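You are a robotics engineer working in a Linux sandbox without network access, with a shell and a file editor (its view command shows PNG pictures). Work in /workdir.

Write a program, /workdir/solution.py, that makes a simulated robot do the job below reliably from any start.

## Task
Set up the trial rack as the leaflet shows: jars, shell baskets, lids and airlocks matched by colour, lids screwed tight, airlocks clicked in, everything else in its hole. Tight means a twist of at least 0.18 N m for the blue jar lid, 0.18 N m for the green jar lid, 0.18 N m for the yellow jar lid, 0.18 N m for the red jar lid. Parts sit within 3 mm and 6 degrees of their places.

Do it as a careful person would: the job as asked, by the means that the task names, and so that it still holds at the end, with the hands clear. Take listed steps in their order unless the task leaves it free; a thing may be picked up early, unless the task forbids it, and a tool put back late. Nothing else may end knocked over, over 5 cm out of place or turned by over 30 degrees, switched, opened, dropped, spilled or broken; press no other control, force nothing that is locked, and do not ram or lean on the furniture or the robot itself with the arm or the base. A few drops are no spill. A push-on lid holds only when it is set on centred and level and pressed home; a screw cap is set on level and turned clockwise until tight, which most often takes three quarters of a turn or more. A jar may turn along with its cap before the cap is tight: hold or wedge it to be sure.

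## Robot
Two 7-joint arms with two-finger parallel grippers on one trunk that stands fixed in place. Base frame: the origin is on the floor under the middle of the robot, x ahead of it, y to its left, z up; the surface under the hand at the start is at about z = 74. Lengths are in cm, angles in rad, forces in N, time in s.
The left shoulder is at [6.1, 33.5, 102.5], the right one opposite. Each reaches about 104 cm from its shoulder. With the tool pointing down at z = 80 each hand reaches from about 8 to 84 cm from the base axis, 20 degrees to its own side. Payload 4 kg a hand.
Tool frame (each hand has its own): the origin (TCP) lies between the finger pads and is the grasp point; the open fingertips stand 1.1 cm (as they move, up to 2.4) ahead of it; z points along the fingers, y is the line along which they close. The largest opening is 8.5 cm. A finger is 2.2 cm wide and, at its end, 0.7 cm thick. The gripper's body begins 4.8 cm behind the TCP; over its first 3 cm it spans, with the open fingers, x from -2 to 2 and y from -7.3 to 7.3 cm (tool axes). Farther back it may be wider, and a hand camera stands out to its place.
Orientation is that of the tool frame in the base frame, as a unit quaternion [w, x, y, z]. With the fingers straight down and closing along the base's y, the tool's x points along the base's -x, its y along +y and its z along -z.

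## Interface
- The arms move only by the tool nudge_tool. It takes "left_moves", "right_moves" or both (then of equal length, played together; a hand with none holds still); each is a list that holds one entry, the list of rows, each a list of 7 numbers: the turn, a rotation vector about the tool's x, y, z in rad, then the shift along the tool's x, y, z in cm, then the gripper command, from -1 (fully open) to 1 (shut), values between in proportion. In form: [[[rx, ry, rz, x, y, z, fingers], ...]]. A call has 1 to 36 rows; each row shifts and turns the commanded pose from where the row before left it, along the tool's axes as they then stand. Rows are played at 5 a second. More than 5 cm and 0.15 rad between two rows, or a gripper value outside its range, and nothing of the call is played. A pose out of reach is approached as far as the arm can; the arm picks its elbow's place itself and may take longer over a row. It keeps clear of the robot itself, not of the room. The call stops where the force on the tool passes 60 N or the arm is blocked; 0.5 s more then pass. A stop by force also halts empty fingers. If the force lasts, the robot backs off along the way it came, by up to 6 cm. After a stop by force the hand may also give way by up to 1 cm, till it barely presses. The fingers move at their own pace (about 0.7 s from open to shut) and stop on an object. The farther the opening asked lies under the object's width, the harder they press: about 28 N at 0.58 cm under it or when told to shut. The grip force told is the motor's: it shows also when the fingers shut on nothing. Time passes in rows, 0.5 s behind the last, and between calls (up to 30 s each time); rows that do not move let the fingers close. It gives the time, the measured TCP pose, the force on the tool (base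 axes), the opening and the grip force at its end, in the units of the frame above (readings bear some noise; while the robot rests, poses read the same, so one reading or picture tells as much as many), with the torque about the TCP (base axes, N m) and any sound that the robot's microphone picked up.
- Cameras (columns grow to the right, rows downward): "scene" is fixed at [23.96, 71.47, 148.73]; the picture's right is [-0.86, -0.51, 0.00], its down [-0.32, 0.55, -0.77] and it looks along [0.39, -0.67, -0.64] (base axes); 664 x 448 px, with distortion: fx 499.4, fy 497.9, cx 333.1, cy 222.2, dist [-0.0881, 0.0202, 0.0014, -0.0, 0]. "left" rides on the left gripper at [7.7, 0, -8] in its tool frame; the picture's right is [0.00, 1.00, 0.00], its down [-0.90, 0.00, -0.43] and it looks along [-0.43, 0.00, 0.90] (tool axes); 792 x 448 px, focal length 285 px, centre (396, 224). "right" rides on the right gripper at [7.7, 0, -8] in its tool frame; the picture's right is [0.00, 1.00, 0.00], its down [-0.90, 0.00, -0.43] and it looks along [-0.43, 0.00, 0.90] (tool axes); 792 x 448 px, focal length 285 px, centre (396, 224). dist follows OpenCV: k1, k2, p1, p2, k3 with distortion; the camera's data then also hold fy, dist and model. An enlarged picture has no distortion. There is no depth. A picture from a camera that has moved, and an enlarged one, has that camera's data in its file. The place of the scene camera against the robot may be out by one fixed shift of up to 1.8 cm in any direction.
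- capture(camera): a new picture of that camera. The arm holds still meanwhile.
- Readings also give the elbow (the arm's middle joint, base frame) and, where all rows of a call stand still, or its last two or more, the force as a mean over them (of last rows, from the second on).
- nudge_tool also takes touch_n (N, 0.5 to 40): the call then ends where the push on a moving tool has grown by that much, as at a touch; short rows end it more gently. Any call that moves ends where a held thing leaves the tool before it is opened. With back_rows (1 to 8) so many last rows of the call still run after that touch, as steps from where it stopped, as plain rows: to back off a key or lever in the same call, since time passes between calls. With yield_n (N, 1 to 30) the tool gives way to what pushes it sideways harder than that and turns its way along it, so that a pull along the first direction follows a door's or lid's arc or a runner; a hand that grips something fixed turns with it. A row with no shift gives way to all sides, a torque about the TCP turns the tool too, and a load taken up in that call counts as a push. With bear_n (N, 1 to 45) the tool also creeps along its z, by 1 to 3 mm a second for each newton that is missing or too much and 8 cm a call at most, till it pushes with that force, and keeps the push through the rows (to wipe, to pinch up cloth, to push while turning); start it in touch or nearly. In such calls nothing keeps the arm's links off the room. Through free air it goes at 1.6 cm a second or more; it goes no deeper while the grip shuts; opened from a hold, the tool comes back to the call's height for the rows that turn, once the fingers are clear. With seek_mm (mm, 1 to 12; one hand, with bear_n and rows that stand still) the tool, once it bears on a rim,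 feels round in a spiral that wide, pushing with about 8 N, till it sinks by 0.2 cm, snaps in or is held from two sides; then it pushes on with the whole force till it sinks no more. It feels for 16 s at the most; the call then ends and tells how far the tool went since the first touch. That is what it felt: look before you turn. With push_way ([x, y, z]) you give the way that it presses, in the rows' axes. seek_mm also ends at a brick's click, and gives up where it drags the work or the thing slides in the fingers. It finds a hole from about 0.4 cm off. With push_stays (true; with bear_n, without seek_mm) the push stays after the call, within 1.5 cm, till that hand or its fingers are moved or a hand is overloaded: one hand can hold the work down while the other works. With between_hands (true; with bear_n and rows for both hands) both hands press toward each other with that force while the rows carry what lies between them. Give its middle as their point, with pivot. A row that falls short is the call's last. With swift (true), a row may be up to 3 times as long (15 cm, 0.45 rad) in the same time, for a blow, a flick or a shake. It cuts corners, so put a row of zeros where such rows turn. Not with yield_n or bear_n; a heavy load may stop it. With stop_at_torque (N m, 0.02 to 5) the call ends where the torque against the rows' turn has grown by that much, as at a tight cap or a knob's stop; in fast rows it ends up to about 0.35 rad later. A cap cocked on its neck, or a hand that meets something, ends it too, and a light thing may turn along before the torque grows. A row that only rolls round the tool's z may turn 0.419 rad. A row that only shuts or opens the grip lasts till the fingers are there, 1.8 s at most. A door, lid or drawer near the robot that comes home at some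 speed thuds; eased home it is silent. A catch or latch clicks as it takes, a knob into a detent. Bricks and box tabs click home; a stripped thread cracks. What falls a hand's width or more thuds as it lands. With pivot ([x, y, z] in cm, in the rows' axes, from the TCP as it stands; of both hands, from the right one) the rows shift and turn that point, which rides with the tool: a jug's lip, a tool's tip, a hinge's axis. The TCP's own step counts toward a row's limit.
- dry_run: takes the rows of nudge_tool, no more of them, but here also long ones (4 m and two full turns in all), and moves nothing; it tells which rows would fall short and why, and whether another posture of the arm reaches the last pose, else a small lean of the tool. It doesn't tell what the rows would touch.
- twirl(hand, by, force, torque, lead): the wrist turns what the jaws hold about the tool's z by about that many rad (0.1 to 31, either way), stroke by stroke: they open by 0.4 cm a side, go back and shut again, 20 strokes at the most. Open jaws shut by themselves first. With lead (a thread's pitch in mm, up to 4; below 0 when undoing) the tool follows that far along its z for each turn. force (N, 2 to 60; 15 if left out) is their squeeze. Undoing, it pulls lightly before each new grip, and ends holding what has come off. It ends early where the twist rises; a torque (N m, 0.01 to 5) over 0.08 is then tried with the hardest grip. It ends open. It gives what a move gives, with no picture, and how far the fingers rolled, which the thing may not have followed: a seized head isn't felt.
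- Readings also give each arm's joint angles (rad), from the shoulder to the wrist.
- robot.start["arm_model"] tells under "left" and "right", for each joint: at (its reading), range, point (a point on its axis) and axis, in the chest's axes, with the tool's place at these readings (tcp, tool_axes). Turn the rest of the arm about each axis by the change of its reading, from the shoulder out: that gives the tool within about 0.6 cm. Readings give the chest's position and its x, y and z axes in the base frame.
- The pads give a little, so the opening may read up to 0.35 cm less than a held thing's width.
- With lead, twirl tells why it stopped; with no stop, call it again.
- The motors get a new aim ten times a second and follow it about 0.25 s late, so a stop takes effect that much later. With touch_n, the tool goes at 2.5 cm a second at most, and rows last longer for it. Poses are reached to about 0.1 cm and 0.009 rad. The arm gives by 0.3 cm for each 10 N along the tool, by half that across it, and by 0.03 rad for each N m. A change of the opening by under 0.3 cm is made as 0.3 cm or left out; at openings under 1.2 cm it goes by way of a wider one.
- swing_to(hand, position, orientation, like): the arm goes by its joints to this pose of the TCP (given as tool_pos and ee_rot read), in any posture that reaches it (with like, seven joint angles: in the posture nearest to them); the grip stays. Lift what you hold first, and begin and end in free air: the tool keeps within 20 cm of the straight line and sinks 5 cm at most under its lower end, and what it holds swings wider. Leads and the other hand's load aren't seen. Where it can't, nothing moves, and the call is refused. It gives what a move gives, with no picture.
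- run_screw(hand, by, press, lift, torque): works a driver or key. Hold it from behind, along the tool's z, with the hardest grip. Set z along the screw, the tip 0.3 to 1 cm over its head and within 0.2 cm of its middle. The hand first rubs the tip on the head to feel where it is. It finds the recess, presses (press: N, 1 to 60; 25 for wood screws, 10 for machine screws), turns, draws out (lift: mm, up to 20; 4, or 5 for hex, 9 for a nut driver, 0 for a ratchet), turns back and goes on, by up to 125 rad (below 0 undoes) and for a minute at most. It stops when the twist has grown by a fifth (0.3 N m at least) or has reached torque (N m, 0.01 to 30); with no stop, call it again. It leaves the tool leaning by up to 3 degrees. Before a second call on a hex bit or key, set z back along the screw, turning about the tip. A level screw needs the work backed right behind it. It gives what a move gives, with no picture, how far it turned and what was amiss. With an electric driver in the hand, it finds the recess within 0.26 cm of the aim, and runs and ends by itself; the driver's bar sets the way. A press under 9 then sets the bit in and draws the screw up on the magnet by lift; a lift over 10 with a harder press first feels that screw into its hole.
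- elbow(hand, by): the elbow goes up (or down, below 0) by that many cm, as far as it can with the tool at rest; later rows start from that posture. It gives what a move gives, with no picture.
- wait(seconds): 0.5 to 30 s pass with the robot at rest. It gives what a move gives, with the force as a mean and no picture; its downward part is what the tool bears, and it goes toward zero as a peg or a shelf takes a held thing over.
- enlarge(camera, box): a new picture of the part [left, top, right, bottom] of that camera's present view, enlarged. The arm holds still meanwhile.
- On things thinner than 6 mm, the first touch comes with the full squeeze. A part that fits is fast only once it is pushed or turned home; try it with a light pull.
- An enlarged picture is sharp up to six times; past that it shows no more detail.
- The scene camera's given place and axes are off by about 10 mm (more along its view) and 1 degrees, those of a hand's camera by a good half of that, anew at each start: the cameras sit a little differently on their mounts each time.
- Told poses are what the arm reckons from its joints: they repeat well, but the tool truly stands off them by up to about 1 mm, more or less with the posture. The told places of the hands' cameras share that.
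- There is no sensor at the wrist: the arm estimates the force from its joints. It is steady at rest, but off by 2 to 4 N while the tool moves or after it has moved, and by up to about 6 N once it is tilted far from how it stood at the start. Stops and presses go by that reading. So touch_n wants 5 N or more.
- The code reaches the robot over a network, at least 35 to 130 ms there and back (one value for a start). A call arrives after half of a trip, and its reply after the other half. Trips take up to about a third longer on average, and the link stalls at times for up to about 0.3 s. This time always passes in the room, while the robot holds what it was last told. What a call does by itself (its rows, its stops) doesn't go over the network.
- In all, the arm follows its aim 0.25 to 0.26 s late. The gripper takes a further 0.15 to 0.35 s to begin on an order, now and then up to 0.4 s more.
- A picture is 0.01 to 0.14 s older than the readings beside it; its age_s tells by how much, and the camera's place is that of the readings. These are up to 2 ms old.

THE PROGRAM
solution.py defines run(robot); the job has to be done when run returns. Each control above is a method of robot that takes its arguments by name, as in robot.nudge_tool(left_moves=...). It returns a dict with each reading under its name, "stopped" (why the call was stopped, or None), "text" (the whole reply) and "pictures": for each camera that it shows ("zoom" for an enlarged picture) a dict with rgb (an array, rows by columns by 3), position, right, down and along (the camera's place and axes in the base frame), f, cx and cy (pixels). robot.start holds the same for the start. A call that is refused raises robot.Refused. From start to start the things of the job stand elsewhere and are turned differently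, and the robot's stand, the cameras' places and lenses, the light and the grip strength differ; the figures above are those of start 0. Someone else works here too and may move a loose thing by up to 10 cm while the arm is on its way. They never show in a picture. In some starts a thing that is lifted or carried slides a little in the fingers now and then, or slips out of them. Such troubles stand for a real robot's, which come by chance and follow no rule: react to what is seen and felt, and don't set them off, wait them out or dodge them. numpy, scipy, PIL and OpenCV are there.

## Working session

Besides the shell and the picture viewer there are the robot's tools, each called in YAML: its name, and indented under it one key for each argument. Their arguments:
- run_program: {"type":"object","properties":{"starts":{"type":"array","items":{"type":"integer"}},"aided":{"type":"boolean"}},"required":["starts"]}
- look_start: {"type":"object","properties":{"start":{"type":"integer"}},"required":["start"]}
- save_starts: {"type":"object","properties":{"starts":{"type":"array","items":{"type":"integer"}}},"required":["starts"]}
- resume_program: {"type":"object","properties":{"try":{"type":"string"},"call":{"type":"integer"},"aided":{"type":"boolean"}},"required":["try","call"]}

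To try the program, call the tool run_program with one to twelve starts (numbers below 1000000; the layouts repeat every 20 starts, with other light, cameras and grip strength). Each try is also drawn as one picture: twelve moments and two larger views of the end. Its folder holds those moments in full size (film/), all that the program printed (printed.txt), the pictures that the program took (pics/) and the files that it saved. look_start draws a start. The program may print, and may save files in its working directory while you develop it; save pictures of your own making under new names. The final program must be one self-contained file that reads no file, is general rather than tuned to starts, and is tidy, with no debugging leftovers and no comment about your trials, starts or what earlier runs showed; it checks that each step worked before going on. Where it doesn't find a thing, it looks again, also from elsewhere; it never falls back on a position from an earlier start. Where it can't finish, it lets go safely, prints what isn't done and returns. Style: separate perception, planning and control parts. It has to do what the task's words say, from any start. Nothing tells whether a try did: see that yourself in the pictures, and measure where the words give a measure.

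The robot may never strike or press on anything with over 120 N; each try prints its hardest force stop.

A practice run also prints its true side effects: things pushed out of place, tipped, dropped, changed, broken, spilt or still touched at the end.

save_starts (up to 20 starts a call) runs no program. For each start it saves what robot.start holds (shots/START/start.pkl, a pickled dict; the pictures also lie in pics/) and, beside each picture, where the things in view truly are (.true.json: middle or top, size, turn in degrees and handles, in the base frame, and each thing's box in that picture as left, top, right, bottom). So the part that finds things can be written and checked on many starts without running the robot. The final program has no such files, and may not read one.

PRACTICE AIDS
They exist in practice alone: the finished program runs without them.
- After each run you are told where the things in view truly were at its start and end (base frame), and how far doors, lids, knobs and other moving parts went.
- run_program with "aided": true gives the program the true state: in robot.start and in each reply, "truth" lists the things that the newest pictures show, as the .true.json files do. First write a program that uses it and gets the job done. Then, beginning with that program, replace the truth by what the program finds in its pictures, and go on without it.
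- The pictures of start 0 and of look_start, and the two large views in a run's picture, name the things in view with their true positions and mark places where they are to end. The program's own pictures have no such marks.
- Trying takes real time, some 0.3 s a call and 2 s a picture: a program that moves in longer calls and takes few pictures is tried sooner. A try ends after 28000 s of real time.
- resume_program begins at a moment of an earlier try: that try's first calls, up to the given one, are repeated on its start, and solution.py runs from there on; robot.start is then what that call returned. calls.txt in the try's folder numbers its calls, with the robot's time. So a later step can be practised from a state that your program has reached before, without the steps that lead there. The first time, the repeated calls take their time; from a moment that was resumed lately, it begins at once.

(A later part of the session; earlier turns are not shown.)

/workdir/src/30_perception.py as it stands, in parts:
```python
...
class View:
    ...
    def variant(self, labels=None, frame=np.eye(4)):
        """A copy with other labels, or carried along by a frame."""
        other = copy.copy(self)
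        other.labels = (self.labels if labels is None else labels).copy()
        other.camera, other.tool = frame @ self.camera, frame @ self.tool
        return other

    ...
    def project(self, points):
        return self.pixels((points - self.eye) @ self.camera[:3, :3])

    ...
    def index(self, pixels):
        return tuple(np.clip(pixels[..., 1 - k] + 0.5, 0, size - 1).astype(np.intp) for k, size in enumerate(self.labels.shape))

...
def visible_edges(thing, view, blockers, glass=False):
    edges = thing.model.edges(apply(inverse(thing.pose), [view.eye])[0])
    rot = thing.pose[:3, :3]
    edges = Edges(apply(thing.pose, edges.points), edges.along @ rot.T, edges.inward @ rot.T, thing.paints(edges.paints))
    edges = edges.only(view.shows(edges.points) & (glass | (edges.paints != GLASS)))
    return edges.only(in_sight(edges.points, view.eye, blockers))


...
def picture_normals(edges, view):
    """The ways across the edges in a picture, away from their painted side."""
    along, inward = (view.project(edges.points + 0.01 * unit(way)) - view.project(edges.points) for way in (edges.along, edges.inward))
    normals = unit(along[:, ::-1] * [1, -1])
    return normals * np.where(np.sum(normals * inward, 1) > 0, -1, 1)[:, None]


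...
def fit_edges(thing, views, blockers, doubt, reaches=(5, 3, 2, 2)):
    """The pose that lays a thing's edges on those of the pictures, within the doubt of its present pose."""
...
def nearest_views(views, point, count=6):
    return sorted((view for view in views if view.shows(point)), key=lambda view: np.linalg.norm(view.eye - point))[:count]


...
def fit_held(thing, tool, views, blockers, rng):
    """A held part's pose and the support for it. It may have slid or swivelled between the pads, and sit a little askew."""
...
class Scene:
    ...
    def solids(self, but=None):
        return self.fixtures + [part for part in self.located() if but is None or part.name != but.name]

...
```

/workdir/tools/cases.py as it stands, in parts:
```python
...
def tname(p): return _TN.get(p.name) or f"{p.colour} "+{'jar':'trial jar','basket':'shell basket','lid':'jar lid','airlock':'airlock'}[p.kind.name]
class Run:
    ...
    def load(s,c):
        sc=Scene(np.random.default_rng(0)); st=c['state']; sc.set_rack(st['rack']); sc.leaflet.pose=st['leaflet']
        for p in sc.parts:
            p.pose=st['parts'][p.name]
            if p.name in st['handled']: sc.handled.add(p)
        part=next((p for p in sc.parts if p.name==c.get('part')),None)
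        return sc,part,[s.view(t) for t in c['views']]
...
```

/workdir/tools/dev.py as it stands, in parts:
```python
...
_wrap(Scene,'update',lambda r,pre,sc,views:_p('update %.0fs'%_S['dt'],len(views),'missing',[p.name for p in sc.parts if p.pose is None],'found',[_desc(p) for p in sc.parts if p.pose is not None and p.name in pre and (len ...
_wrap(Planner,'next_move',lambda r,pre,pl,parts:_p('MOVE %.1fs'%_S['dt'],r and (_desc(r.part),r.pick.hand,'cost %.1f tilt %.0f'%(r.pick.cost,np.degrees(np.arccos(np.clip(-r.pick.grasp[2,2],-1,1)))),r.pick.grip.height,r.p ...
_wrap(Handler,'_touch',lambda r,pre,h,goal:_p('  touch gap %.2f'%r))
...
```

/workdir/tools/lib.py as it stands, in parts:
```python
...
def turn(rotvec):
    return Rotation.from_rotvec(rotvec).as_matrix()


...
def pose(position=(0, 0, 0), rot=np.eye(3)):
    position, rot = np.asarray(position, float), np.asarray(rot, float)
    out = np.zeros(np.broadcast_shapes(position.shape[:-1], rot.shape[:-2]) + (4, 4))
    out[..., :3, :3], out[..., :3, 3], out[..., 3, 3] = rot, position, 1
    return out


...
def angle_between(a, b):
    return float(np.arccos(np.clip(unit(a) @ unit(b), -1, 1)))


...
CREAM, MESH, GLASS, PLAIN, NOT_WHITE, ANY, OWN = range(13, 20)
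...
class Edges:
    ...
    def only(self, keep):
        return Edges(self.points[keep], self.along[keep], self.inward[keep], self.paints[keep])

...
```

View /tmp/a.png

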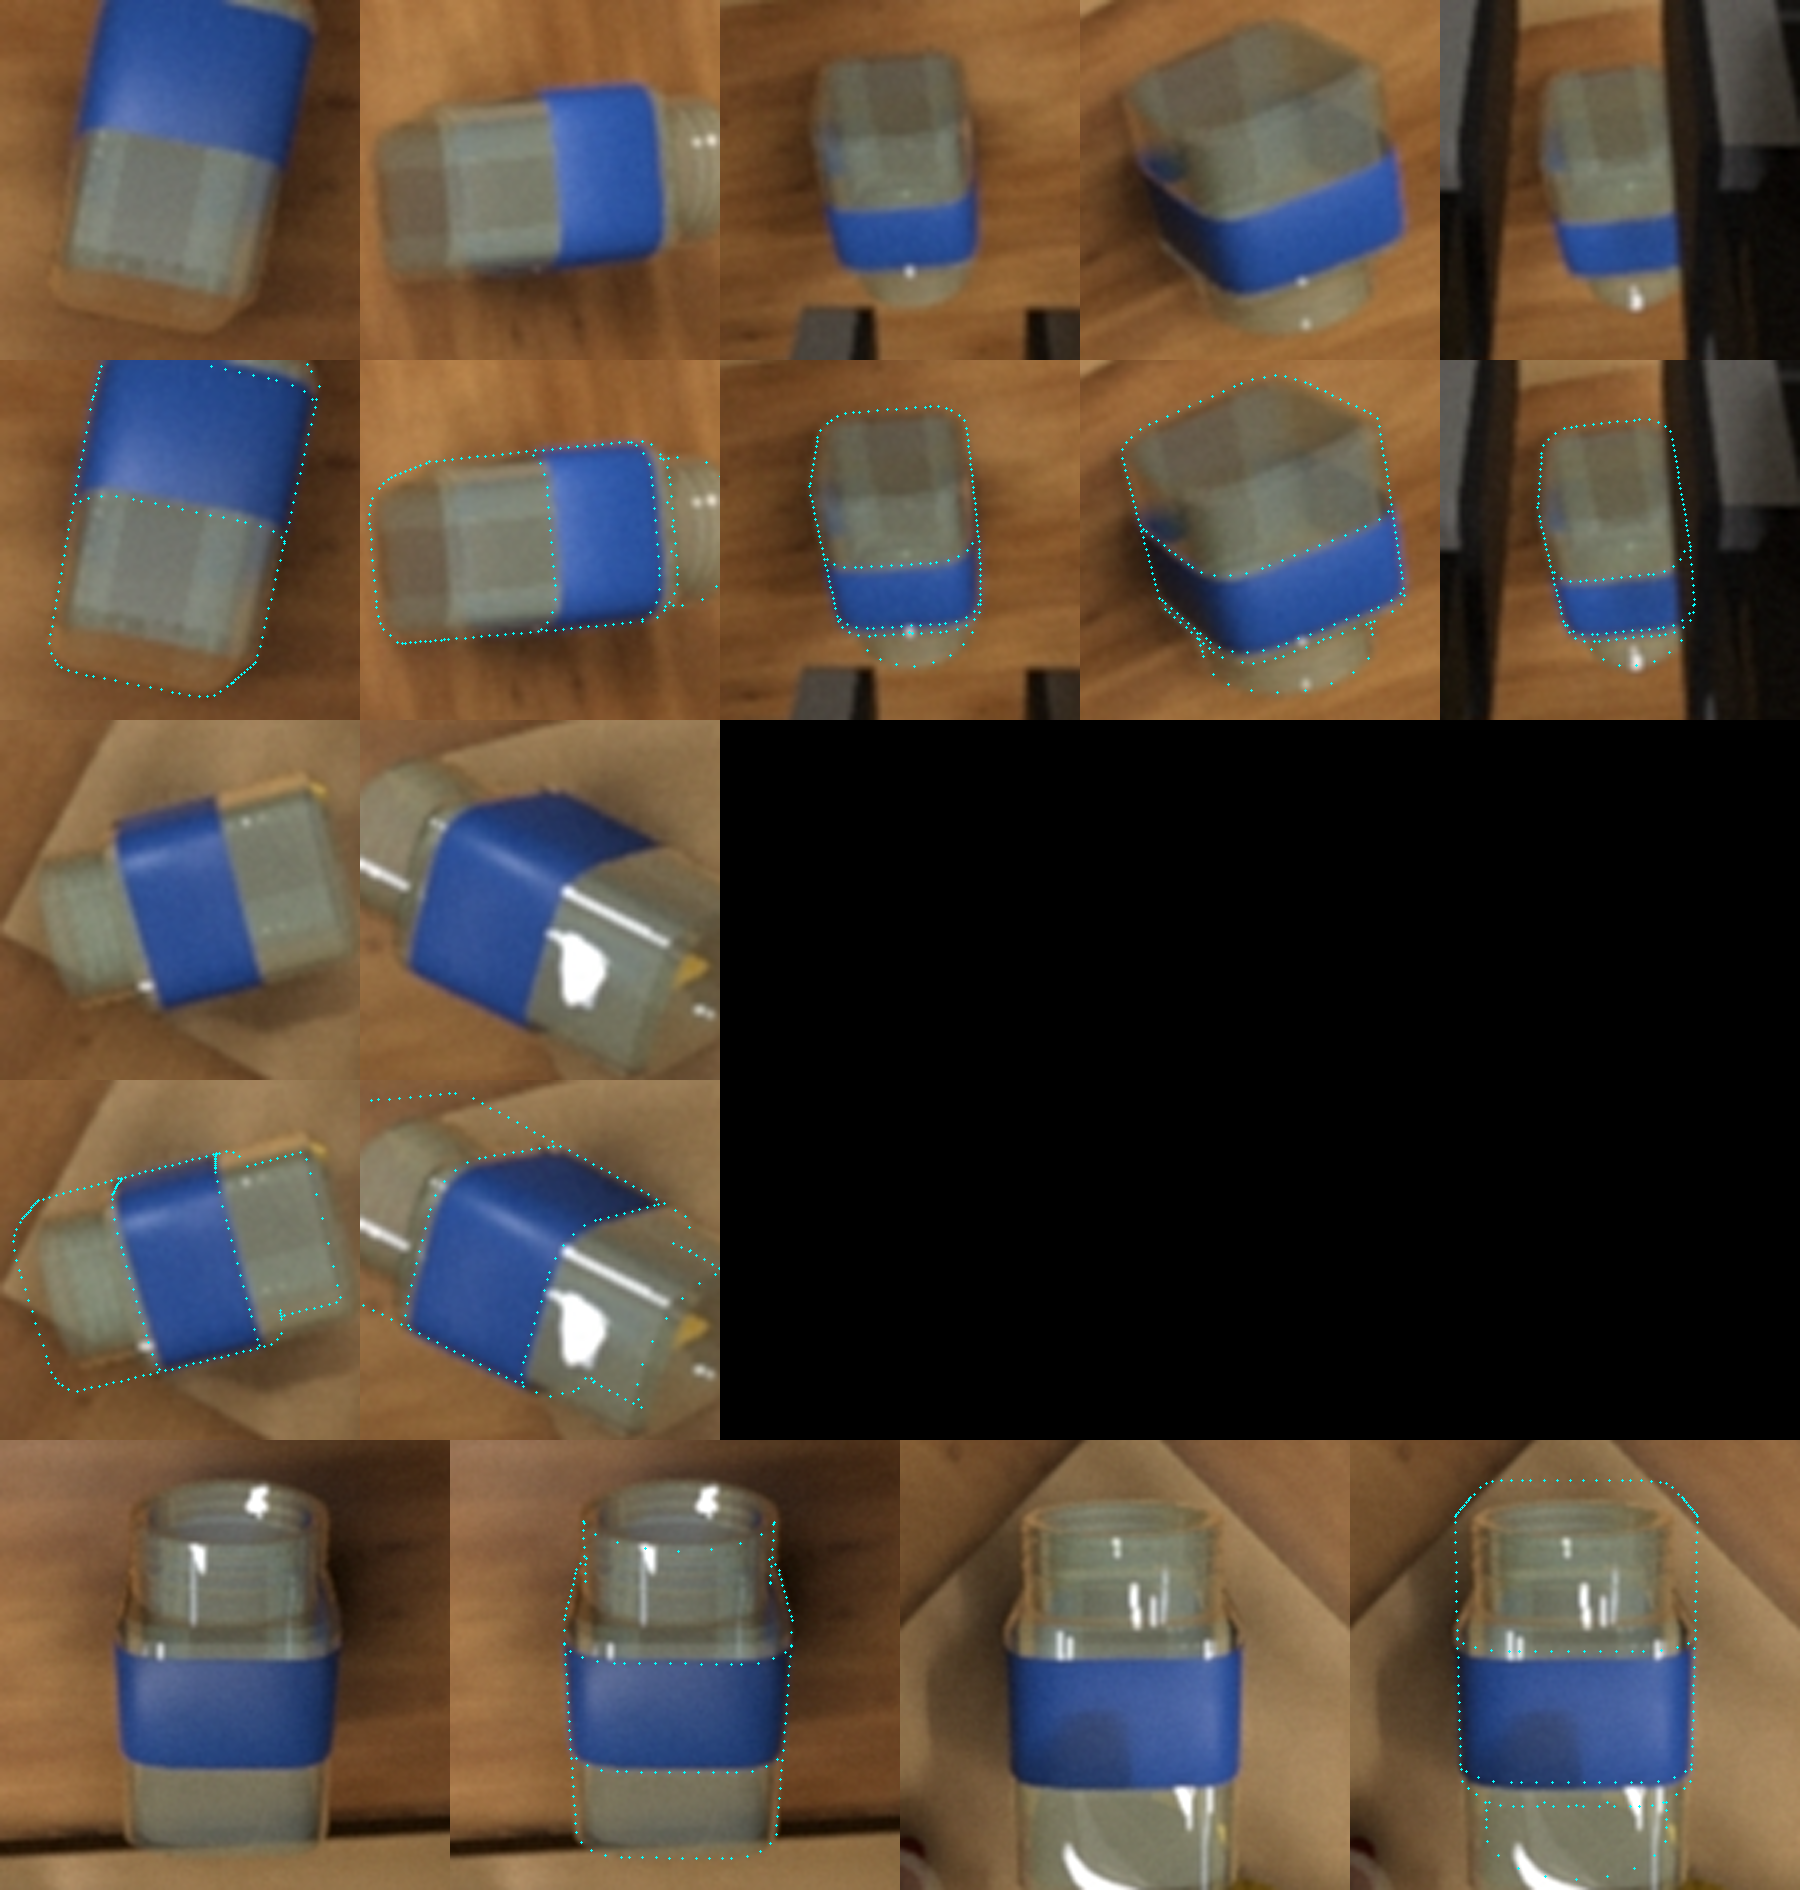

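```bash
cd /workdir; cat tools/data.py | head -40; cat tools/t_find.py; cat > /tmp/c4.py <<'EOF'
from cases import *
def glass_contrast(thing, views, blockers,offs=(-0.5,0.15)):
    steps = [np.zeros(5)]
    for view in views:
        edges = visible_edges(thing, view, blockers, glass=True); edges = edges.only(edges.paints == GLASS)
        at, across = view.project(edges.points), picture_normals(edges, view)*view.focal / np.linalg.norm(thing.middle - view.eye)
        inner, outer = (view.rgb[view.index(at + offset*across)] + 4. for offset in offs)
        steps.append(np.log(inner[:,2]/inner[:,0]*outer[:,0]/outer[:,2]).clip(0, 0.3))
    return np.concatenate(steps).mean()
def rev(th): return th.at(th.pose @ pose(2 * th.kind.reversed_about * Z, turn(np.pi * X)))
def show(tag,th,V,B):
    print(tag,'tilt %.0f'%np.degrees(angle_between(th.pose[:3,2],Z)),len(V),[(round(glass_contrast(th,V,B,o),3),round(glass_contrast(rev(th),V,B,o),3)) for o in((-0.5,0.15),(-0.35,0.15),(-0.3,0.1),(-0.4,0.25))])
for d in ('013_start16','013_start1','013_start13'):
    R=Run(d)
    for c in R.cases:
        if c['kind']=='refit' and 'jar' in c['part']:
            sc,part,V=R.load(c); t=c['truth'].get(tname(part))
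            th=part.at(fit_edges(part,V,sc.solids(part),c['doubt'],(8,5,3,2,2))[0])
            show(f"{d} {c['n']} {part.name} truth {t and t['tilt']}",th,V,sc.solids(part))
        if c['kind']=='update':
            sc,_,V=R.load(c); nxt=next((k for k in R.cases if k['n']>c['n']),None)
            if nxt:
              sc2,_,_=R.load(nxt)
              for p in sc2.parts[:4]:
                if p.pose is not None and p.pose[2,2]<0.9: show(f"   UPDATE {d} {c['n']} {p.name}",p,nearest_views(V,p.middle),sc2.solids(p))
        if c['kind']=='held' and 'jar' in c['part']:
            sc,part,V=R.load(c); t=c['truth'].get(tname(part))
            th=part.at(fit_held(part.at(c['pose']),c['tool'],[V[0].variant(V[0].all_labels)]+V[1:],sc.solids(),sc.rng)[0])
            show(f"      HELD {d} {c['n']} {part.name} truth {t and t['tilt']}",th,V,sc.solids(part))
EOF
tools/py /tmp/c4.py | sed 's/np.float64//g'
```

```text
import sys,glob,time,json,pickle,os; sys.path.insert(0,'/workdir/tools')
from lib import *
import lib
np.set_printoptions(precision=3,suppress=True,linewidth=170)
PAL=np.array([[60,60,60],[255,80,0],[0,200,0],[0,255,255],[0,0,255],[200,120,255],[0,130,255],[0,70,120],[170,170,170],[255,255,255],[0,0,0],[120,120,255],[120,0,120]],np.uint8)
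def rundir(st): return glob.glob(f'/workdir/runs/{st}' if '_' in str(st) else f'/workdir/runs/00[789]_start{st}')[0]
def pic(f):
    p=json.load(open(f[:-4]+'.json')); p['rgb']=cv2.imread(f)[:,:,::-1].copy(); return p
def mkview(h,p,opening,bal,mount):
    tool=View(h,p,bal,mount,[]).tool
    return View(h,p,bal,mount,apply(tool,Gripper.fingers(opening).reshape(-1,3)).reshape(-1,8,3))
def survey(st,n=6):
    r=rundir(st); out=[]; bals={}
    for h in HANDS:
        fs=sorted(glob.glob(f'{r}/pics/*_{h}.png'))[1:n+1]; ps=[pic(f) for f in fs]
        bals[h]=wood_balance([p['rgb'] for p in ps[:2]])
        for f,p in zip(fs,ps):
            v=mkview(h,p,1.4,bals[h],np.eye(4)); v.file=f; out.append(v)
    return out,bals
def truth(st):
    log=pickle.load(open(rundir(st)+'/log.pkl','rb')); T={}
    for n,kw,r,p in log:
        for t in r.get('truth',[]): T.setdefault(t['name'],t)
    return T
def draw(view,things,k=2,blockers=(),reach=2,im=None):
    if im is None: im=cv2.resize(view.rgb[:,:,::-1],None,fx=k,fy=k,interpolation=cv2.INTER_CUBIC)
    for t in things:
        if t.pose is None: continue
        e=visible_edges(t,view,[b for b in blockers if b.name!=t.name])
        if len(e.points)==0: continue
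        n,o,_,ex=trace_edges(e,view,reach); ex=~ex; at=view.project(e.points)
        for p,oo,x in zip(at,o,ex):
            c=(0,255,0) if abs(oo)<0.6 else (0,255,255) if abs(oo)<1.3 else (255,255,0) if x else (255,0,255)
            cv2.circle(im,tuple(np.round(((p+.5)*k-.5)*16).astype(int)),16,c,-1,cv2.LINE_AA,4)
    return im
from data import *
cal=pickle.load(open('/tmp/cal.pkl','rb'))
TN={'funnel':'small pink funnel','bottle':'small vinegar bottle','marker':'batch marker','cup':'dosing cup'}
def tname(p): return TN.get(p.name) or f"{p.colour} "+{'jar':'trial jar','basket':'shell basket','lid':'jar lid','airlock':'airlock'}[p.kind.name]
def load(st):
    V,_=survey(st); R,m=cal[st]
    for v in V: v.set_mount(m[v.hand])
    S=Scene(np.random.default_rng(int(os.environ.get('SEED',0)))); S.set_rack(R)
    return V,S
if __name__=='__main__':
  lib.DEBUG='DEBUG' in os.environ
  for st in map(int,sys.argv[1:]):
    V,S=load(st); t=time.time(); rack=S.rack; leaf=S.leaflet
    leaf.pose=find_leaflet(leaf,rack,V,S.rng); c=rack.pose[:3,3]
    S.find(V,S.parts,[c[0]-30,c[1]-68,73.6],[c[0]+28,c[1]+68,86])
    T=truth(st); msg=[]; errs=[]
    for p in S.parts:
        if p.pose is None: msg.append(f'{p.name} MISSING'); continue
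        tilt=np.degrees(np.arccos(min(1,p.pose[2,2]))); tr=T.get(tname(p))
        if tr:
            e=p.middle-tr['centre']; errs.append(np.abs(e).max())
            dy=(np.degrees(rotvec_of(p.pose[:3,:3])[2])-tr['yaw']+45)%90-45 if p.kind.likeness and tilt<5 else 0
            if np.abs(e).max()>0.3 or abs(tilt-tr['tilt'])>4 or abs(dy)>3: msg.append(f"{p.name} e{e.round(1)} tilt {tilt:.0f}/{tr['tilt']} dyaw {dy:.0f}")
        elif tilt>1: msg.append(f'({p.name} {tilt:.0f})')
    print(st,'%.1f'%(time.time()-t),'med %.2f'%np.median(errs),'; '.join(msg),flush=True)
    pickle.dump((leaf.pose,{p.name:p.pose for p in S.parts}),open(f'/tmp/found{st}.pkl','wb'))
   UPDATE 013_start16 38 blue jar tilt 89 6 [((0.193), (0.126)), ((0.183), (0.115)), ((0.172), (0.102)), ((0.189), (0.124))]
013_start16 40 green jar truth 0 tilt 0 1 [((0.139), (0.132)), ((0.133), (0.085)), ((0.126), (0.08)), ((0.142), (0.101))]
      HELD 013_start16 47 green jar truth 1 tilt 1 2 [((0.195), (0.121)), ((0.185), (0.112)), ((0.17), (0.104)), ((0.19), (0.116))]
013_start16 53 green jar truth 0 tilt 0 2 [((0.149), (0.133)), ((0.161), (0.112)), ((0.16), (0.106)), ((0.158), (0.117))]
013_start16 59 yellow jar truth 0 tilt 0 1 [((0.174), (0.159)), ((0.181), (0.121)), ((0.17), (0.116)), ((0.189), (0.136))]
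      HELD 013_start16 66 yellow jar truth 1 tilt 1 2 [((0.247), (0.158)), ((0.248), (0.157)), ((0.247), (0.159)), ((0.253), (0.168))]
013_start16 72 yellow jar truth 0 tilt 0 2 [((0.192), (0.179)), ((0.209), (0.149)), ((0.207), (0.146)), ((0.214), (0.156))]
013_start16 76 red jar truth 0 tilt 0 1 [((0.191), (0.164)), ((0.199), (0.129)), ((0.196), (0.119)), ((0.208), (0.145))]
      HELD 013_start16 83 red jar truth 0 tilt 0 2 [((0.249), (0.152)), ((0.251), (0.148)), ((0.255), (0.146)), ((0.253), (0.151))]
013_start16 89 red jar truth 0 tilt 1 2 [((0.189), (0.185)), ((0.214), (0.158)), ((0.205), (0.147)), ((0.232), (0.17))]
013_start16 93 blue jar truth 90 tilt 90 1 [((0.17), (0.108)), ((0.162), (0.088)), ((0.162), (0.065)), ((0.165), (0.104))]
      HELD 013_start16 98 blue jar truth 90 tilt 90 1 [((0.072), (0.065)), ((0.075), (0.061)), ((0.078), (0.058)), ((0.07), (0.061))]
      HELD 013_start16 100 blue jar truth 88 tilt 89 1 [((0.088), (0.096)), ((0.076), (0.075)), ((0.075), (0.065)), ((0.077), (0.097))]
013_start16 105 blue jar truth 90 tilt 89 1 [((0.17), (0.095)), ((0.133), (0.088)), ((0.116), (0.078)), ((0.153), (0.097))]
   UPDATE 013_start16 136 blue jar tilt 89 2 [((0.075), (0.142)), ((0.057), (0.113)), ((0.049), (0.097)), ((0.071), (0.125))]
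013_start16 138 blue jar truth 90 tilt 89 1 [((0.098), (0.152)), ((0.076), (0.13)), ((0.063), (0.119)), ((0.092), (0.13))]
      HELD 013_start16 144 blue jar truth 93 tilt 87 1 [((0.043), (0.158)), ((0.03), (0.133)), ((0.026), (0.122)), ((0.041), (0.147))]
      HELD 013_start16 146 blue jar truth 88 tilt 92 1 [((0.042), (0.158)), ((0.031), (0.137)), ((0.025), (0.126)), ((0.046), (0.151))]
013_start16 151 blue jar truth 90 tilt 89 1 [((0.095), (0.196)), ((0.071), (0.186)), ((0.062), (0.175)), ((0.083), (0.19))]
013_start16 154 blue jar truth 90 tilt 90 1 [((0.085), (0.184)), ((0.062), (0.166)), ((0.058), (0.148)), ((0.08), (0.173))]
      HELD 013_start16 161 blue jar truth 180 tilt 0 2 [((0.106), (0.134)), ((0.087), (0.132)), ((0.071), (0.128)), ((0.097), (0.136))]
013_start16 167 blue jar truth 175 tilt 3 2 [((0.078), (0.135)), ((0.069), (0.134)), ((0.063), (0.133)), ((0.078), (0.14))]
   UPDATE 013_start1 36 yellow jar tilt 125 6 [((0.161), (0.222)), ((0.154), (0.221)), ((0.139), (0.207)), ((0.171), (0.227))]
013_start1 38 blue jar truth 0 tilt 0 1 [((0.03), (0.044)), ((0.027), (0.039)), ((0.019), (0.034)), ((0.036), (0.04))]
   UPDATE 013_start1 71 yellow jar tilt 125 6 [((0.156), (0.218)), ((0.151), (0.213)), ((0.134), (0.196)), ((0.168), (0.225))]
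013_start1 73 blue jar truth 0 tilt 0 1 [((0.108), (0.141)), ((0.105), (0.099)), ((0.094), (0.087)), ((0.126), (0.117))]
   UPDATE 013_start1 104 yellow jar tilt 125 6 [((0.159), (0.22)), ((0.148), (0.215)), ((0.137), (0.205)), ((0.163), (0.227))]
013_start1 106 blue jar truth 0 tilt 0 1 [((0.112), (0.131)), ((0.11), (0.095)), ((0.101), (0.073)), ((0.127), (0.111))]
   UPDATE 013_start1 137 yellow jar tilt 125 6 [((0.161), (0.221)), ((0.149), (0.215)), ((0.138), (0.204)), ((0.17), (0.228))]
013_start1 139 blue jar truth 0 tilt 0 1 [((0.111), (0.135)), ((0.104), (0.097)), ((0.106), (0.082)), ((0.131), (0.113))]
   UPDATE 013_start1 170 yellow jar tilt 125 6 [((0.157), (0.218)), ((0.151), (0.216)), ((0.139), (0.204)), ((0.168), (0.228))]
013_start1 172 blue jar truth 0 tilt 0 1 [((0.116), (0.141)), ((0.112), (0.098)), ((0.099), (0.08)), ((0.124), (0.113))]
   UPDATE 013_start1 205 yellow jar tilt 125 6 [((0.162), (0.221)), ((0.151), (0.217)), ((0.137), (0.203)), ((0.167), (0.226))]
013_start1 207 blue jar truth 0 tilt 0 1 [((0.108), (0.136)), ((0.109), (0.093)), ((0.102), (0.082)), ((0.13), (0.108))]
   UPDATE 013_start1 236 yellow jar tilt 125 6 [((0.16), (0.221)), ((0.151), (0.217)), ((0.142), (0.207)), ((0.171), (0.228))]
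013_start1 238 blue jar truth 0 tilt 0 1 [((0.118), (0.14)), ((0.111), (0.099)), ((0.102), (0.083)), ((0.123), (0.111))]
   UPDATE 013_start1 271 yellow jar tilt 125 6 [((0.158), (0.22)), ((0.147), (0.212)), ((0.135), (0.203)), ((0.169), (0.225))]
013_start1 273 green jar truth 0 tilt 0 1 [((0.205), (0.156)), ((0.195), (0.118)), ((0.202), (0.127)), ((0.2), (0.123))]
      HELD 013_start1 280 green jar truth 0 tilt 0 2 [((0.15), (0.122)), ((0.146), (0.104)), ((0.151), (0.106)), ((0.15), (0.104))]
013_start1 286 green jar truth 0 tilt 0 2 [((0.112), (0.127)), ((0.115), (0.093)), ((0.108), (0.08)), ((0.133), (0.118))]
013_start1 290 red jar truth 0 tilt 0 1 [((0.163), (0.151)), ((0.176), (0.131)), ((0.161), (0.117)), ((0.179), (0.142))]
      HELD 013_start1 297 red jar truth 0 tilt 0 2 [((0.22), (0.16)), ((0.212), (0.16)), ((0.217), (0.159)), ((0.212), (0.162))]
013_start1 303 red jar truth 0 tilt 0 2 [((0.174), (0.155)), ((0.184), (0.153)), ((0.179), (0.145)), ((0.185), (0.151))]
013_start1 307 yellow jar truth 53 tilt 126 1 [((0.139), (0.185)), ((0.116), (0.188)), ((0.104), (0.17)), ((0.124), (0.192))]
      HELD 013_start1 312 yellow jar truth 89 tilt 91 1 [((0.147), (0.21)), ((0.098), (0.186)), ((0.075), (0.181)), ((0.123), (0.194))]
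      HELD 013_start1 314 yellow jar truth 73 tilt 85 1 [((0.136), (0.207)), ((0.133), (0.199)), ((0.115), (0.192)), ((0.14), (0.2))]
013_start1 319 yellow jar truth 90 tilt 91 1 [((0.067), (0.106)), ((0.049), (0.099)), ((0.047), (0.095)), ((0.06), (0.11))]
   UPDATE 013_start1 352 yellow jar tilt 89 5 [((0.213), (0.149)), ((0.2), (0.138)), ((0.182), (0.124)), ((0.21), (0.146))]
013_start1 354 yellow jar truth 90 tilt 90 1 [((0.179), (0.126)), ((0.189), (0.102)), ((0.183), (0.096)), ((0.198), (0.111))]
      HELD 013_start1 361 yellow jar truth 0 tilt 1 2 [((0.218), (0.122)), ((0.234), (0.104)), ((0.231), (0.104)), ((0.238), (0.113))]
      HELD 013_start1 366 yellow jar truth 1 tilt 0 2 [((0.192), (0.141)), ((0.209), (0.101)), ((0.213), (0.106)), ((0.207), (0.112))]
013_start1 373 yellow jar truth 0 tilt 0 2 [((0.179), (0.172)), ((0.189), (0.158)), ((0.189), (0.158)), ((0.199), (0.17))]
013_start13 40 blue jar truth 0 tilt 0 1 [((0.132), (0.146)), ((0.133), (0.124)), ((0.128), (0.107)), ((0.15), (0.14))]
      HELD 013_start13 47 blue jar truth 0 tilt 1 2 [((0.094), (0.116)), ((0.089), (0.098)), ((0.087), (0.097)), ((0.085), (0.101))]
013_start13 116 green jar truth 0 tilt 0 1 [((0.146), (0.135)), ((0.14), (0.09)), ((0.143), (0.083)), ((0.144), (0.09))]
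      HELD 013_start13 123 green jar truth 0 tilt 0 2 [((0.136), (0.113)), ((0.125), (0.106)), ((0.146), (0.116)), ((0.128), (0.117))]
013_start13 129 green jar truth 0 tilt 0 2 [((0.138), (0.132)), ((0.134), (0.11)), ((0.14), (0.1)), ((0.143), (0.12))]
013_start13 135 yellow jar truth 0 tilt 0 1 [((0.155), (0.156)), ((0.163), (0.126)), ((0.151), (0.112)), ((0.172), (0.138))]
013_start13 201 yellow jar truth 0 tilt 0 1 [((0.152), (0.156)), ((0.162), (0.127)), ((0.154), (0.113)), ((0.167), (0.137))]
      HELD 013_start13 208 yellow jar truth 0 tilt 1 2 [((0.213), (0.144)), ((0.208), (0.14)), ((0.218), (0.14)), ((0.215), (0.143))]
013_start13 214 yellow jar truth 0 tilt 1 2 [((0.169), (0.159)), ((0.178), (0.144)), ((0.171), (0.137)), ((0.184), (0.144))]
013_start13 218 red jar truth 0 tilt 0 1 [((0.162), (0.152)), ((0.169), (0.124)), ((0.165), (0.109)), ((0.18), (0.137))]
      HELD 013_start13 225 red jar truth 0 tilt 0 2 [((0.236), (0.153)), ((0.233), (0.153)), ((0.235), (0.147)), ((0.244), (0.151))]
013_start13 231 red jar truth 0 tilt 1 2 [((0.193), (0.186)), ((0.209), (0.153)), ((0.203), (0.146)), ((0.225), (0.165))]
```

```bash
cd /workdir; awk -F'[][ ]' '$2>=468 && $2<=512' runs/013_start12/dev.txt | grep -v anchor | cut -c1-330; echo; awk -F'[][ ]' '$2>=40 && $2<=56' runs/013_start13/dev.txt | grep -v anchor| cut -c1-300;  echo; grep -h -B3 -A3 "seek_mm" runs/013_start{1,3,7,13,16}/dev.txt | grep -v anchor | cut -c1-330; grep -h "touch gap" runs/013*/dev.txt | awk '{print $NF}' | sort -n | tr '\n' ' '
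```

```text
[469 1298s]   refit 1 sup 0.82 n94 share 0.91 [ 0.23  0.06 -0.04 -0.    0.01 -0.27] marker [39.09 14.05 77.87] tilt0.0 yaw-0 truth[39.  14.  77.9] tilt0 yaw-90.0 over inf
[472 1305s]   took 4.48
[476 1313s]   held 2 sup 0.91 in tool [-0.09  0.04  0.14 -0.14 -0.55 -0.5 ] marker [49.67 -2.54 82.72] tilt0.2 yaw1 truth[49.6 -2.6 82.9] tilt0 yaw-89.0
[478 1317s]   call nudge_tool left {'touch_n': 6.0} [49.2, -2.45, 83.71] F [-1.0, 0.0, 1.7] T [-0.01, -0.09, 0.34] o 4.48 ['touch']
[478 1317s]   touch gap 2.00
[481 1318s]   held 2 sup 0.80 in tool [-0.03 -0.    0.04 -0.07  0.19  0.06] marker [49.52 -2.53 82.88] tilt0.5 yaw-0 truth[49.4 -2.6 83.1] tilt1 yaw-90.0
[483 1322s]   call nudge_tool left {'touch_n': 6.0} [49.2, -2.49, 83.7] F [0.1, -1.3, 2.2] T [0.16, -0.06, 0.29] o 4.48 ['touch']
[483 1322s]   touch gap 1.96
[484 1335s]   call nudge_tool left {'bear_n': 9.0, 'seek_mm': 4} [48.31, -3.4, 83.43] F [-0.5, 1.0, 9.6] T [0.01, -0.04, 0.06] o 4.51 ['the left tool went since the first touch: [-0.88, -0.9, -0.26]']
[484 1335s]   bear 9.0 {'seek_mm': 4} gap 1.69
[485 1337s]   call nudge_tool left {'bear_n': 14.0} [48.32, -3.41, 83.43] F [-1.1, 1.9, 12.8] T [0.03, 0.0, 0.06] o 4.51 []
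[485 1337s]   bear 14.0 {} gap 1.69
[488 1338s]   held 2 sup 0.79 in tool [-0.01  0.03 -0.06 -0.68  0.35 -1.83] marker [49.48 -2.32 82.25] tilt0.8 yaw2 truth[49.3 -2.4 82.6] tilt4 yaw-88.0
[491 1339s]   held 2 sup 0.76 in tool [-0.01 -0.   -0.03  0.03  0.44 -0.23] marker [49.43 -2.49 83.11] tilt0.7 yaw0 truth[49.2 -2.5 83.4] tilt4 yaw-90.0
[493 1343s]   call nudge_tool left {'touch_n': 6.0} [49.16, -2.46, 83.42] F [-0.6, -0.8, 2.1] T [0.14, -0.16, 0.19] o 4.51 ['touch']
[493 1343s]   touch gap 1.80
[494 1345s]   call nudge_tool left {'bear_n': 14.0} [49.27, -2.51, 83.39] F [-1.2, 1.0, 12.9] T [0.22, -0.2, 0.15] o 4.51 []
[494 1345s]   bear 14.0 {} gap 1.77
[497 1346s]   held 2 sup 0.78 in tool [-0.    0.    0.   -0.01  1.56  0.2 ] marker [49.37 -2.41 82.21] tilt1.6 yaw-0 truth[49.1 -2.4 82.6] tilt4 yaw-90.0
[500 1348s]   held 2 sup 0.74 in tool [ 0.01 -0.04 -0.19  0.69  1.79 -1.22] marker [49.49 -2.55 83.16] tilt2.5 yaw1 truth[49.3 -2.5 83.3] tilt3 yaw-90.0
[503 1349s]   held 2 sup 0.82 in tool [-0.01 -0.   -0.03  0.13  0.67  0.66] marker [49.45 -2.46 83.06] tilt0.6 yaw-1 truth[49.3 -2.5 83.2] tilt1 yaw-91.0
[505 1353s]   call nudge_tool left {'touch_n': 6.0} [48.96, -2.46, 83.42] F [-0.5, 0.0, 2.1] T [-0.04, -0.04, 0.18] o 4.51 ['touch']
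[505 1353s]   touch gap 1.99
[506 1364s]   call nudge_tool left {'bear_n': 9.0, 'seek_mm': 4} [48.3, -3.29, 83.2] F [1.0, 0.0, 7.9] T [-0.12, -0.1, 0.16] o 4.51 ['the left tool went since the first touch: [-0.68, -0.84, -0.2]']
[506 1364s]   bear 9.0 {'seek_mm': 4} gap 1.77
[507 1366s]   call nudge_tool left {'bear_n': 14.0} [48.29, -3.29, 83.19] F [-0.3, 1.2, 13.1] T [-0.12, -0.05, 0.18] o 4.51 []
[507 1366s]   bear 14.0 {} gap 1.76
[508 1366s] MISHAP the marker did not go in
[511 1375s]   call nudge_tool left {'touch_n': 6.0} [48.75, -2.55, 83.23] F [-1.5, -1.5, 4.0] T [0.17, -0.19, 0.29] o 4.51 ['touch']

[40 108s]   refit 1 sup 0.80 n31 share 0.71 [-0.06 -0.05 -0.    0.   -0.01  0.43] blue jar [ 63.31 -18.94  78.87] tilt0.0 yaw-22 truth[ 63.2 -18.9  78.9] tilt0 yaw-112.0 over inf
[43 115s]   took 4.99
[47 122s]   held 2 sup 0.71 in tool [-0.02 -0.06  0.07  0.31 -1.28  0.44] blue jar [57.1  17.69 83.85] tilt1.3 yaw-0 truth[57.  17.8 84. ] tilt0 yaw-90.0
[49 126s]   call nudge_tool right {'touch_n': 6.0} [57.09, 17.45, 84.03] F [-0.5, 1.0, 0.7] T [-0.38, -0.11, 0.08] o 4.99 ['touch']
[49 126s]   touch gap 1.73
[50 128s]   call nudge_tool right {'bear_n': 14.0} [57.09, 17.4, 83.98] F [-2.9, -3.8, 12.9] T [-0.36, 0.01, 0.13] o 4.99 []
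[50 128s]   bear 14.0 {} gap 1.68
[51 129s] MISHAP the right hand did not get through (it fell short)
[54 135s]   call nudge_tool right {'touch_n': 6.0} [57.08, 17.58, 84.16] F [-0.3, 1.3, 0.4] T [-0.47, 0.05, 0.08] o 4.99 ['touch']

[618 1464s]   held 2 sup 0.72 in tool [-0.05  0.02  0.03 -0.18 -0.03 -0.14] marker [ 54.64 -12.46  82.88] tilt0.2 yaw0 truth[ 54.4 -12.5  83. ] tilt0 yaw-90.0
[620 1468s]   call nudge_tool left {'touch_n': 6.0} [54.19, -12.49, 83.63] F [-0.4, -0.9, 0.3] T [0.22, 0.11, -0.01] o 4.49 ['touch']
[620 1468s]   touch gap 1.98
[621 1475s]   call nudge_tool left {'bear_n': 9.0, 'seek_mm': 4} [53.46, -13.21, 83.51] F [2.6, -1.9, 7.4] T [0.09, 0.04, -0.08] o 4.52 ['the left tool went since the first touch: [-0.74, -0.67, -0.08]']
[621 1475s]   bear 9.0 {'seek_mm': 4} gap 1.86
[624 1476s]   held 2 sup 0.80 in tool [-0.13 -0.06  0.07 -0.2   4.39  0.06] marker [ 54.52 -12.35  82.34] tilt5.3 yaw0 truth[ 54.2 -12.3  82.6] tilt1 yaw-89.0
--
[627 1478s]   held 2 sup 0.72 in tool [ 0.08  0.01 -0.08  0.54 -1.95  0.31] marker [ 54.5  -12.49  83.05] tilt2.2 yaw-0 truth[ 54.2 -12.5  83.3] tilt4 yaw-89.0
[629 1482s]   call nudge_tool left {'touch_n': 6.0} [54.07, -12.43, 83.56] F [-0.7, 0.4, 0.9] T [-0.03, -0.05, -0.06] o 4.52 ['touch']
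[629 1482s]   touch gap 1.94
[630 1496s]   call nudge_tool left {'bear_n': 9.0, 'seek_mm': 4} [54.21, -12.27, 82.62] F [-0.6, -1.6, 0.0] T [0.21, -0.07, -0.03] o 4.49 ['the left tool went since the first touch: [0.16, 0.19, -0.91]', 'stopped in row 6 (left hand): it sank and bears again, or is held from two sides; the commanded pose is now the measured one'
[630 1496s]   bear 9.0 {'seek_mm': 4} gap 1.00
[631 1498s]   call nudge_tool left {'bear_n': 14.0} [54.31, -12.35, 81.12] F [-2.0, -1.2, 12.4] T [0.41, 0.06, -0.07] o 4.49 []
[631 1498s]   bear 14.0 {} gap -0.50
--
[672 1657s]   held 2 sup 0.62 in tool [ 0.03 -0.03 -0.03  0.02 -0.34 -0.3 ] marker [ 64.62 -22.57  83.  ] tilt0.5 yaw1 truth[ 64.5 -22.5  83. ] tilt1 yaw-90.0
[674 1661s]   call nudge_tool right {'touch_n': 6.0} [64.49, -22.4, 83.64] F [-1.2, -0.1, 3.3] T [-0.13, -0.15, 0.12] o 4.5 ['touch']
[674 1661s]   touch gap 2.14
[675 1665s]   call nudge_tool right {'bear_n': 9.0, 'seek_mm': 4} [64.48, -22.43, 81.44] F [0.1, -0.1, 1.3] T [0.02, 0.03, 0.02] o 4.5 ['the right tool went since the first touch: [0.04, -0.02, -2.2]', 'stopped in row 6 (right hand): it sank and bears again, or is held from two sides; the commanded pose is now the measured one']
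[675 1665s]   bear 9.0 {'seek_mm': 4} gap -0.06
[679 1667s]   refit 2 sup 0.97 n184 share 0.89 [ 0.07  0.06 -0.2   0.3   0.26  0.73] marker [ 64.66 -22.45  78.51] tilt0.4 yaw1 truth[ 64.7 -22.4  78.7] tilt0 yaw-90.0 over -0.20
--
[700 1652s]   held 2 sup 0.81 in tool [ 0.03 -0.01 -0.01  0.11 -0.51  0.09] marker [49.72 -7.54 82.92] tilt0.6 yaw0 truth[49.4 -7.5 83.2] tilt0 yaw-90.0
[702 1656s]   call nudge_tool left {'touch_n': 6.0} [49.49, -7.41, 83.61] F [-0.2, 0.9, 1.5] T [-0.15, -0.17, -0.06] o 4.47 ['touch']
[702 1656s]   touch gap 1.94
[703 1663s]   call nudge_tool left {'bear_n': 9.0, 'seek_mm': 4} [49.8, -7.31, 81.4] F [-0.8, 0.0, 0.1] T [0.07, -0.19, -0.05] o 4.47 ['the left tool went since the first touch: [0.31, 0.1, -2.17]', 'stopped in row 6 (left hand): it sank and bears again, or is held from two sides; the commanded pose is now the measured one']
[703 1663s]   bear 9.0 {'seek_mm': 4} gap -0.27
[707 1665s]   refit 2 sup 0.86 n190 share 0.90 [ 0.02  0.05 -0.2  -0.78  0.23 -0.61] marker [49.72 -7.45 78.52] tilt0.9 yaw-1 truth[49.6 -7.4 78.7] tilt0 yaw-90.0 over -0.20
--
[587 1438s]   held 2 sup 0.81 in tool [ 0.   -0.03  0.02  0.14 -0.29  0.57] marker [ 44.71 -22.39  82.87] tilt0.1 yaw-1 truth[ 44.5 -22.4  83.1] tilt0 yaw-91.0
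[589 1442s]   call nudge_tool left {'touch_n': 6.0} [44.56, -22.52, 83.65] F [2.7, -0.3, 2.3] T [-0.24, 0.63, 0.11] o 4.48 ['touch']
[589 1442s]   touch gap 1.93
[590 1447s]   call nudge_tool left {'bear_n': 9.0, 'seek_mm': 4} [44.67, -22.62, 81.46] F [2.6, -0.3, 1.6] T [0.0, 0.51, 0.05] o 4.48 ['the left tool went since the first touch: [0.11, -0.07, -2.19]', 'stopped in row 6 (left hand): it sank and bears again, or is held from two sides; the commanded pose is now the measured one']
[590 1447s]   bear 9.0 {'seek_mm': 4} gap -0.26
[594 1450s]   refit 2 sup 0.76 n190 share 0.95 [-0.   -0.07 -0.17 -0.74  0.2  -0.66] marker [ 44.66 -22.49  78.55] tilt0.8 yaw-1 truth[ 44.6 -22.6  78.7] tilt0 yaw-90.0 over -0.17
-0.55 -0.45 -0.22 -0.19 -0.18 -0.17 -0.16 -0.16 -0.15 -0.15 -0.13 -0.13 -0.13 -0.12 -0.12 -0.12 -0.12 -0.12 -0.12 -0.11 -0.10 -0.10 -0.10 -0.10 -0.09 -0.09 -0.09 -0.09 -0.08 -0.08 -0.08 -0.08 -0.08 -0.08 -0.08 -0.07 -0.07 -0.06 -0.06 -0.05 -0.05 -0.04 -0.04 -0.04 -0.04 -0.04 -0.03 -0.03 -0.03 -0.03 -0.02 -0.02 -0.02 -0.02 -0.01 -0.01 -0.01 -0.00 -0.00 -0.00 -0.00 -0.00 0.00 0.00 0.00 0.01 0.01 0.01 0.02 0.02 0.02 0.02 0.02 0.02 0.03 0.03 0.03 0.04 0.04 0.04 0.05 0.05 0.05 0.06 0.06 0.06 0.06 0.07 0.07 0.08 0.08 0.09 0.09 0.10 0.10 0.10 0.11 0.12 0.14 0.14 0.38 0.43 0.43 0.73 0.82 0.87 1.08 1.39 1.72 1.73 1.73 1.80 1.81 1.81 1.90 1.93 1.94 1.94 1.96 1.98 1.99 1.99 2.00 2.01 2.11 2.11 2.13 2.14 
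```

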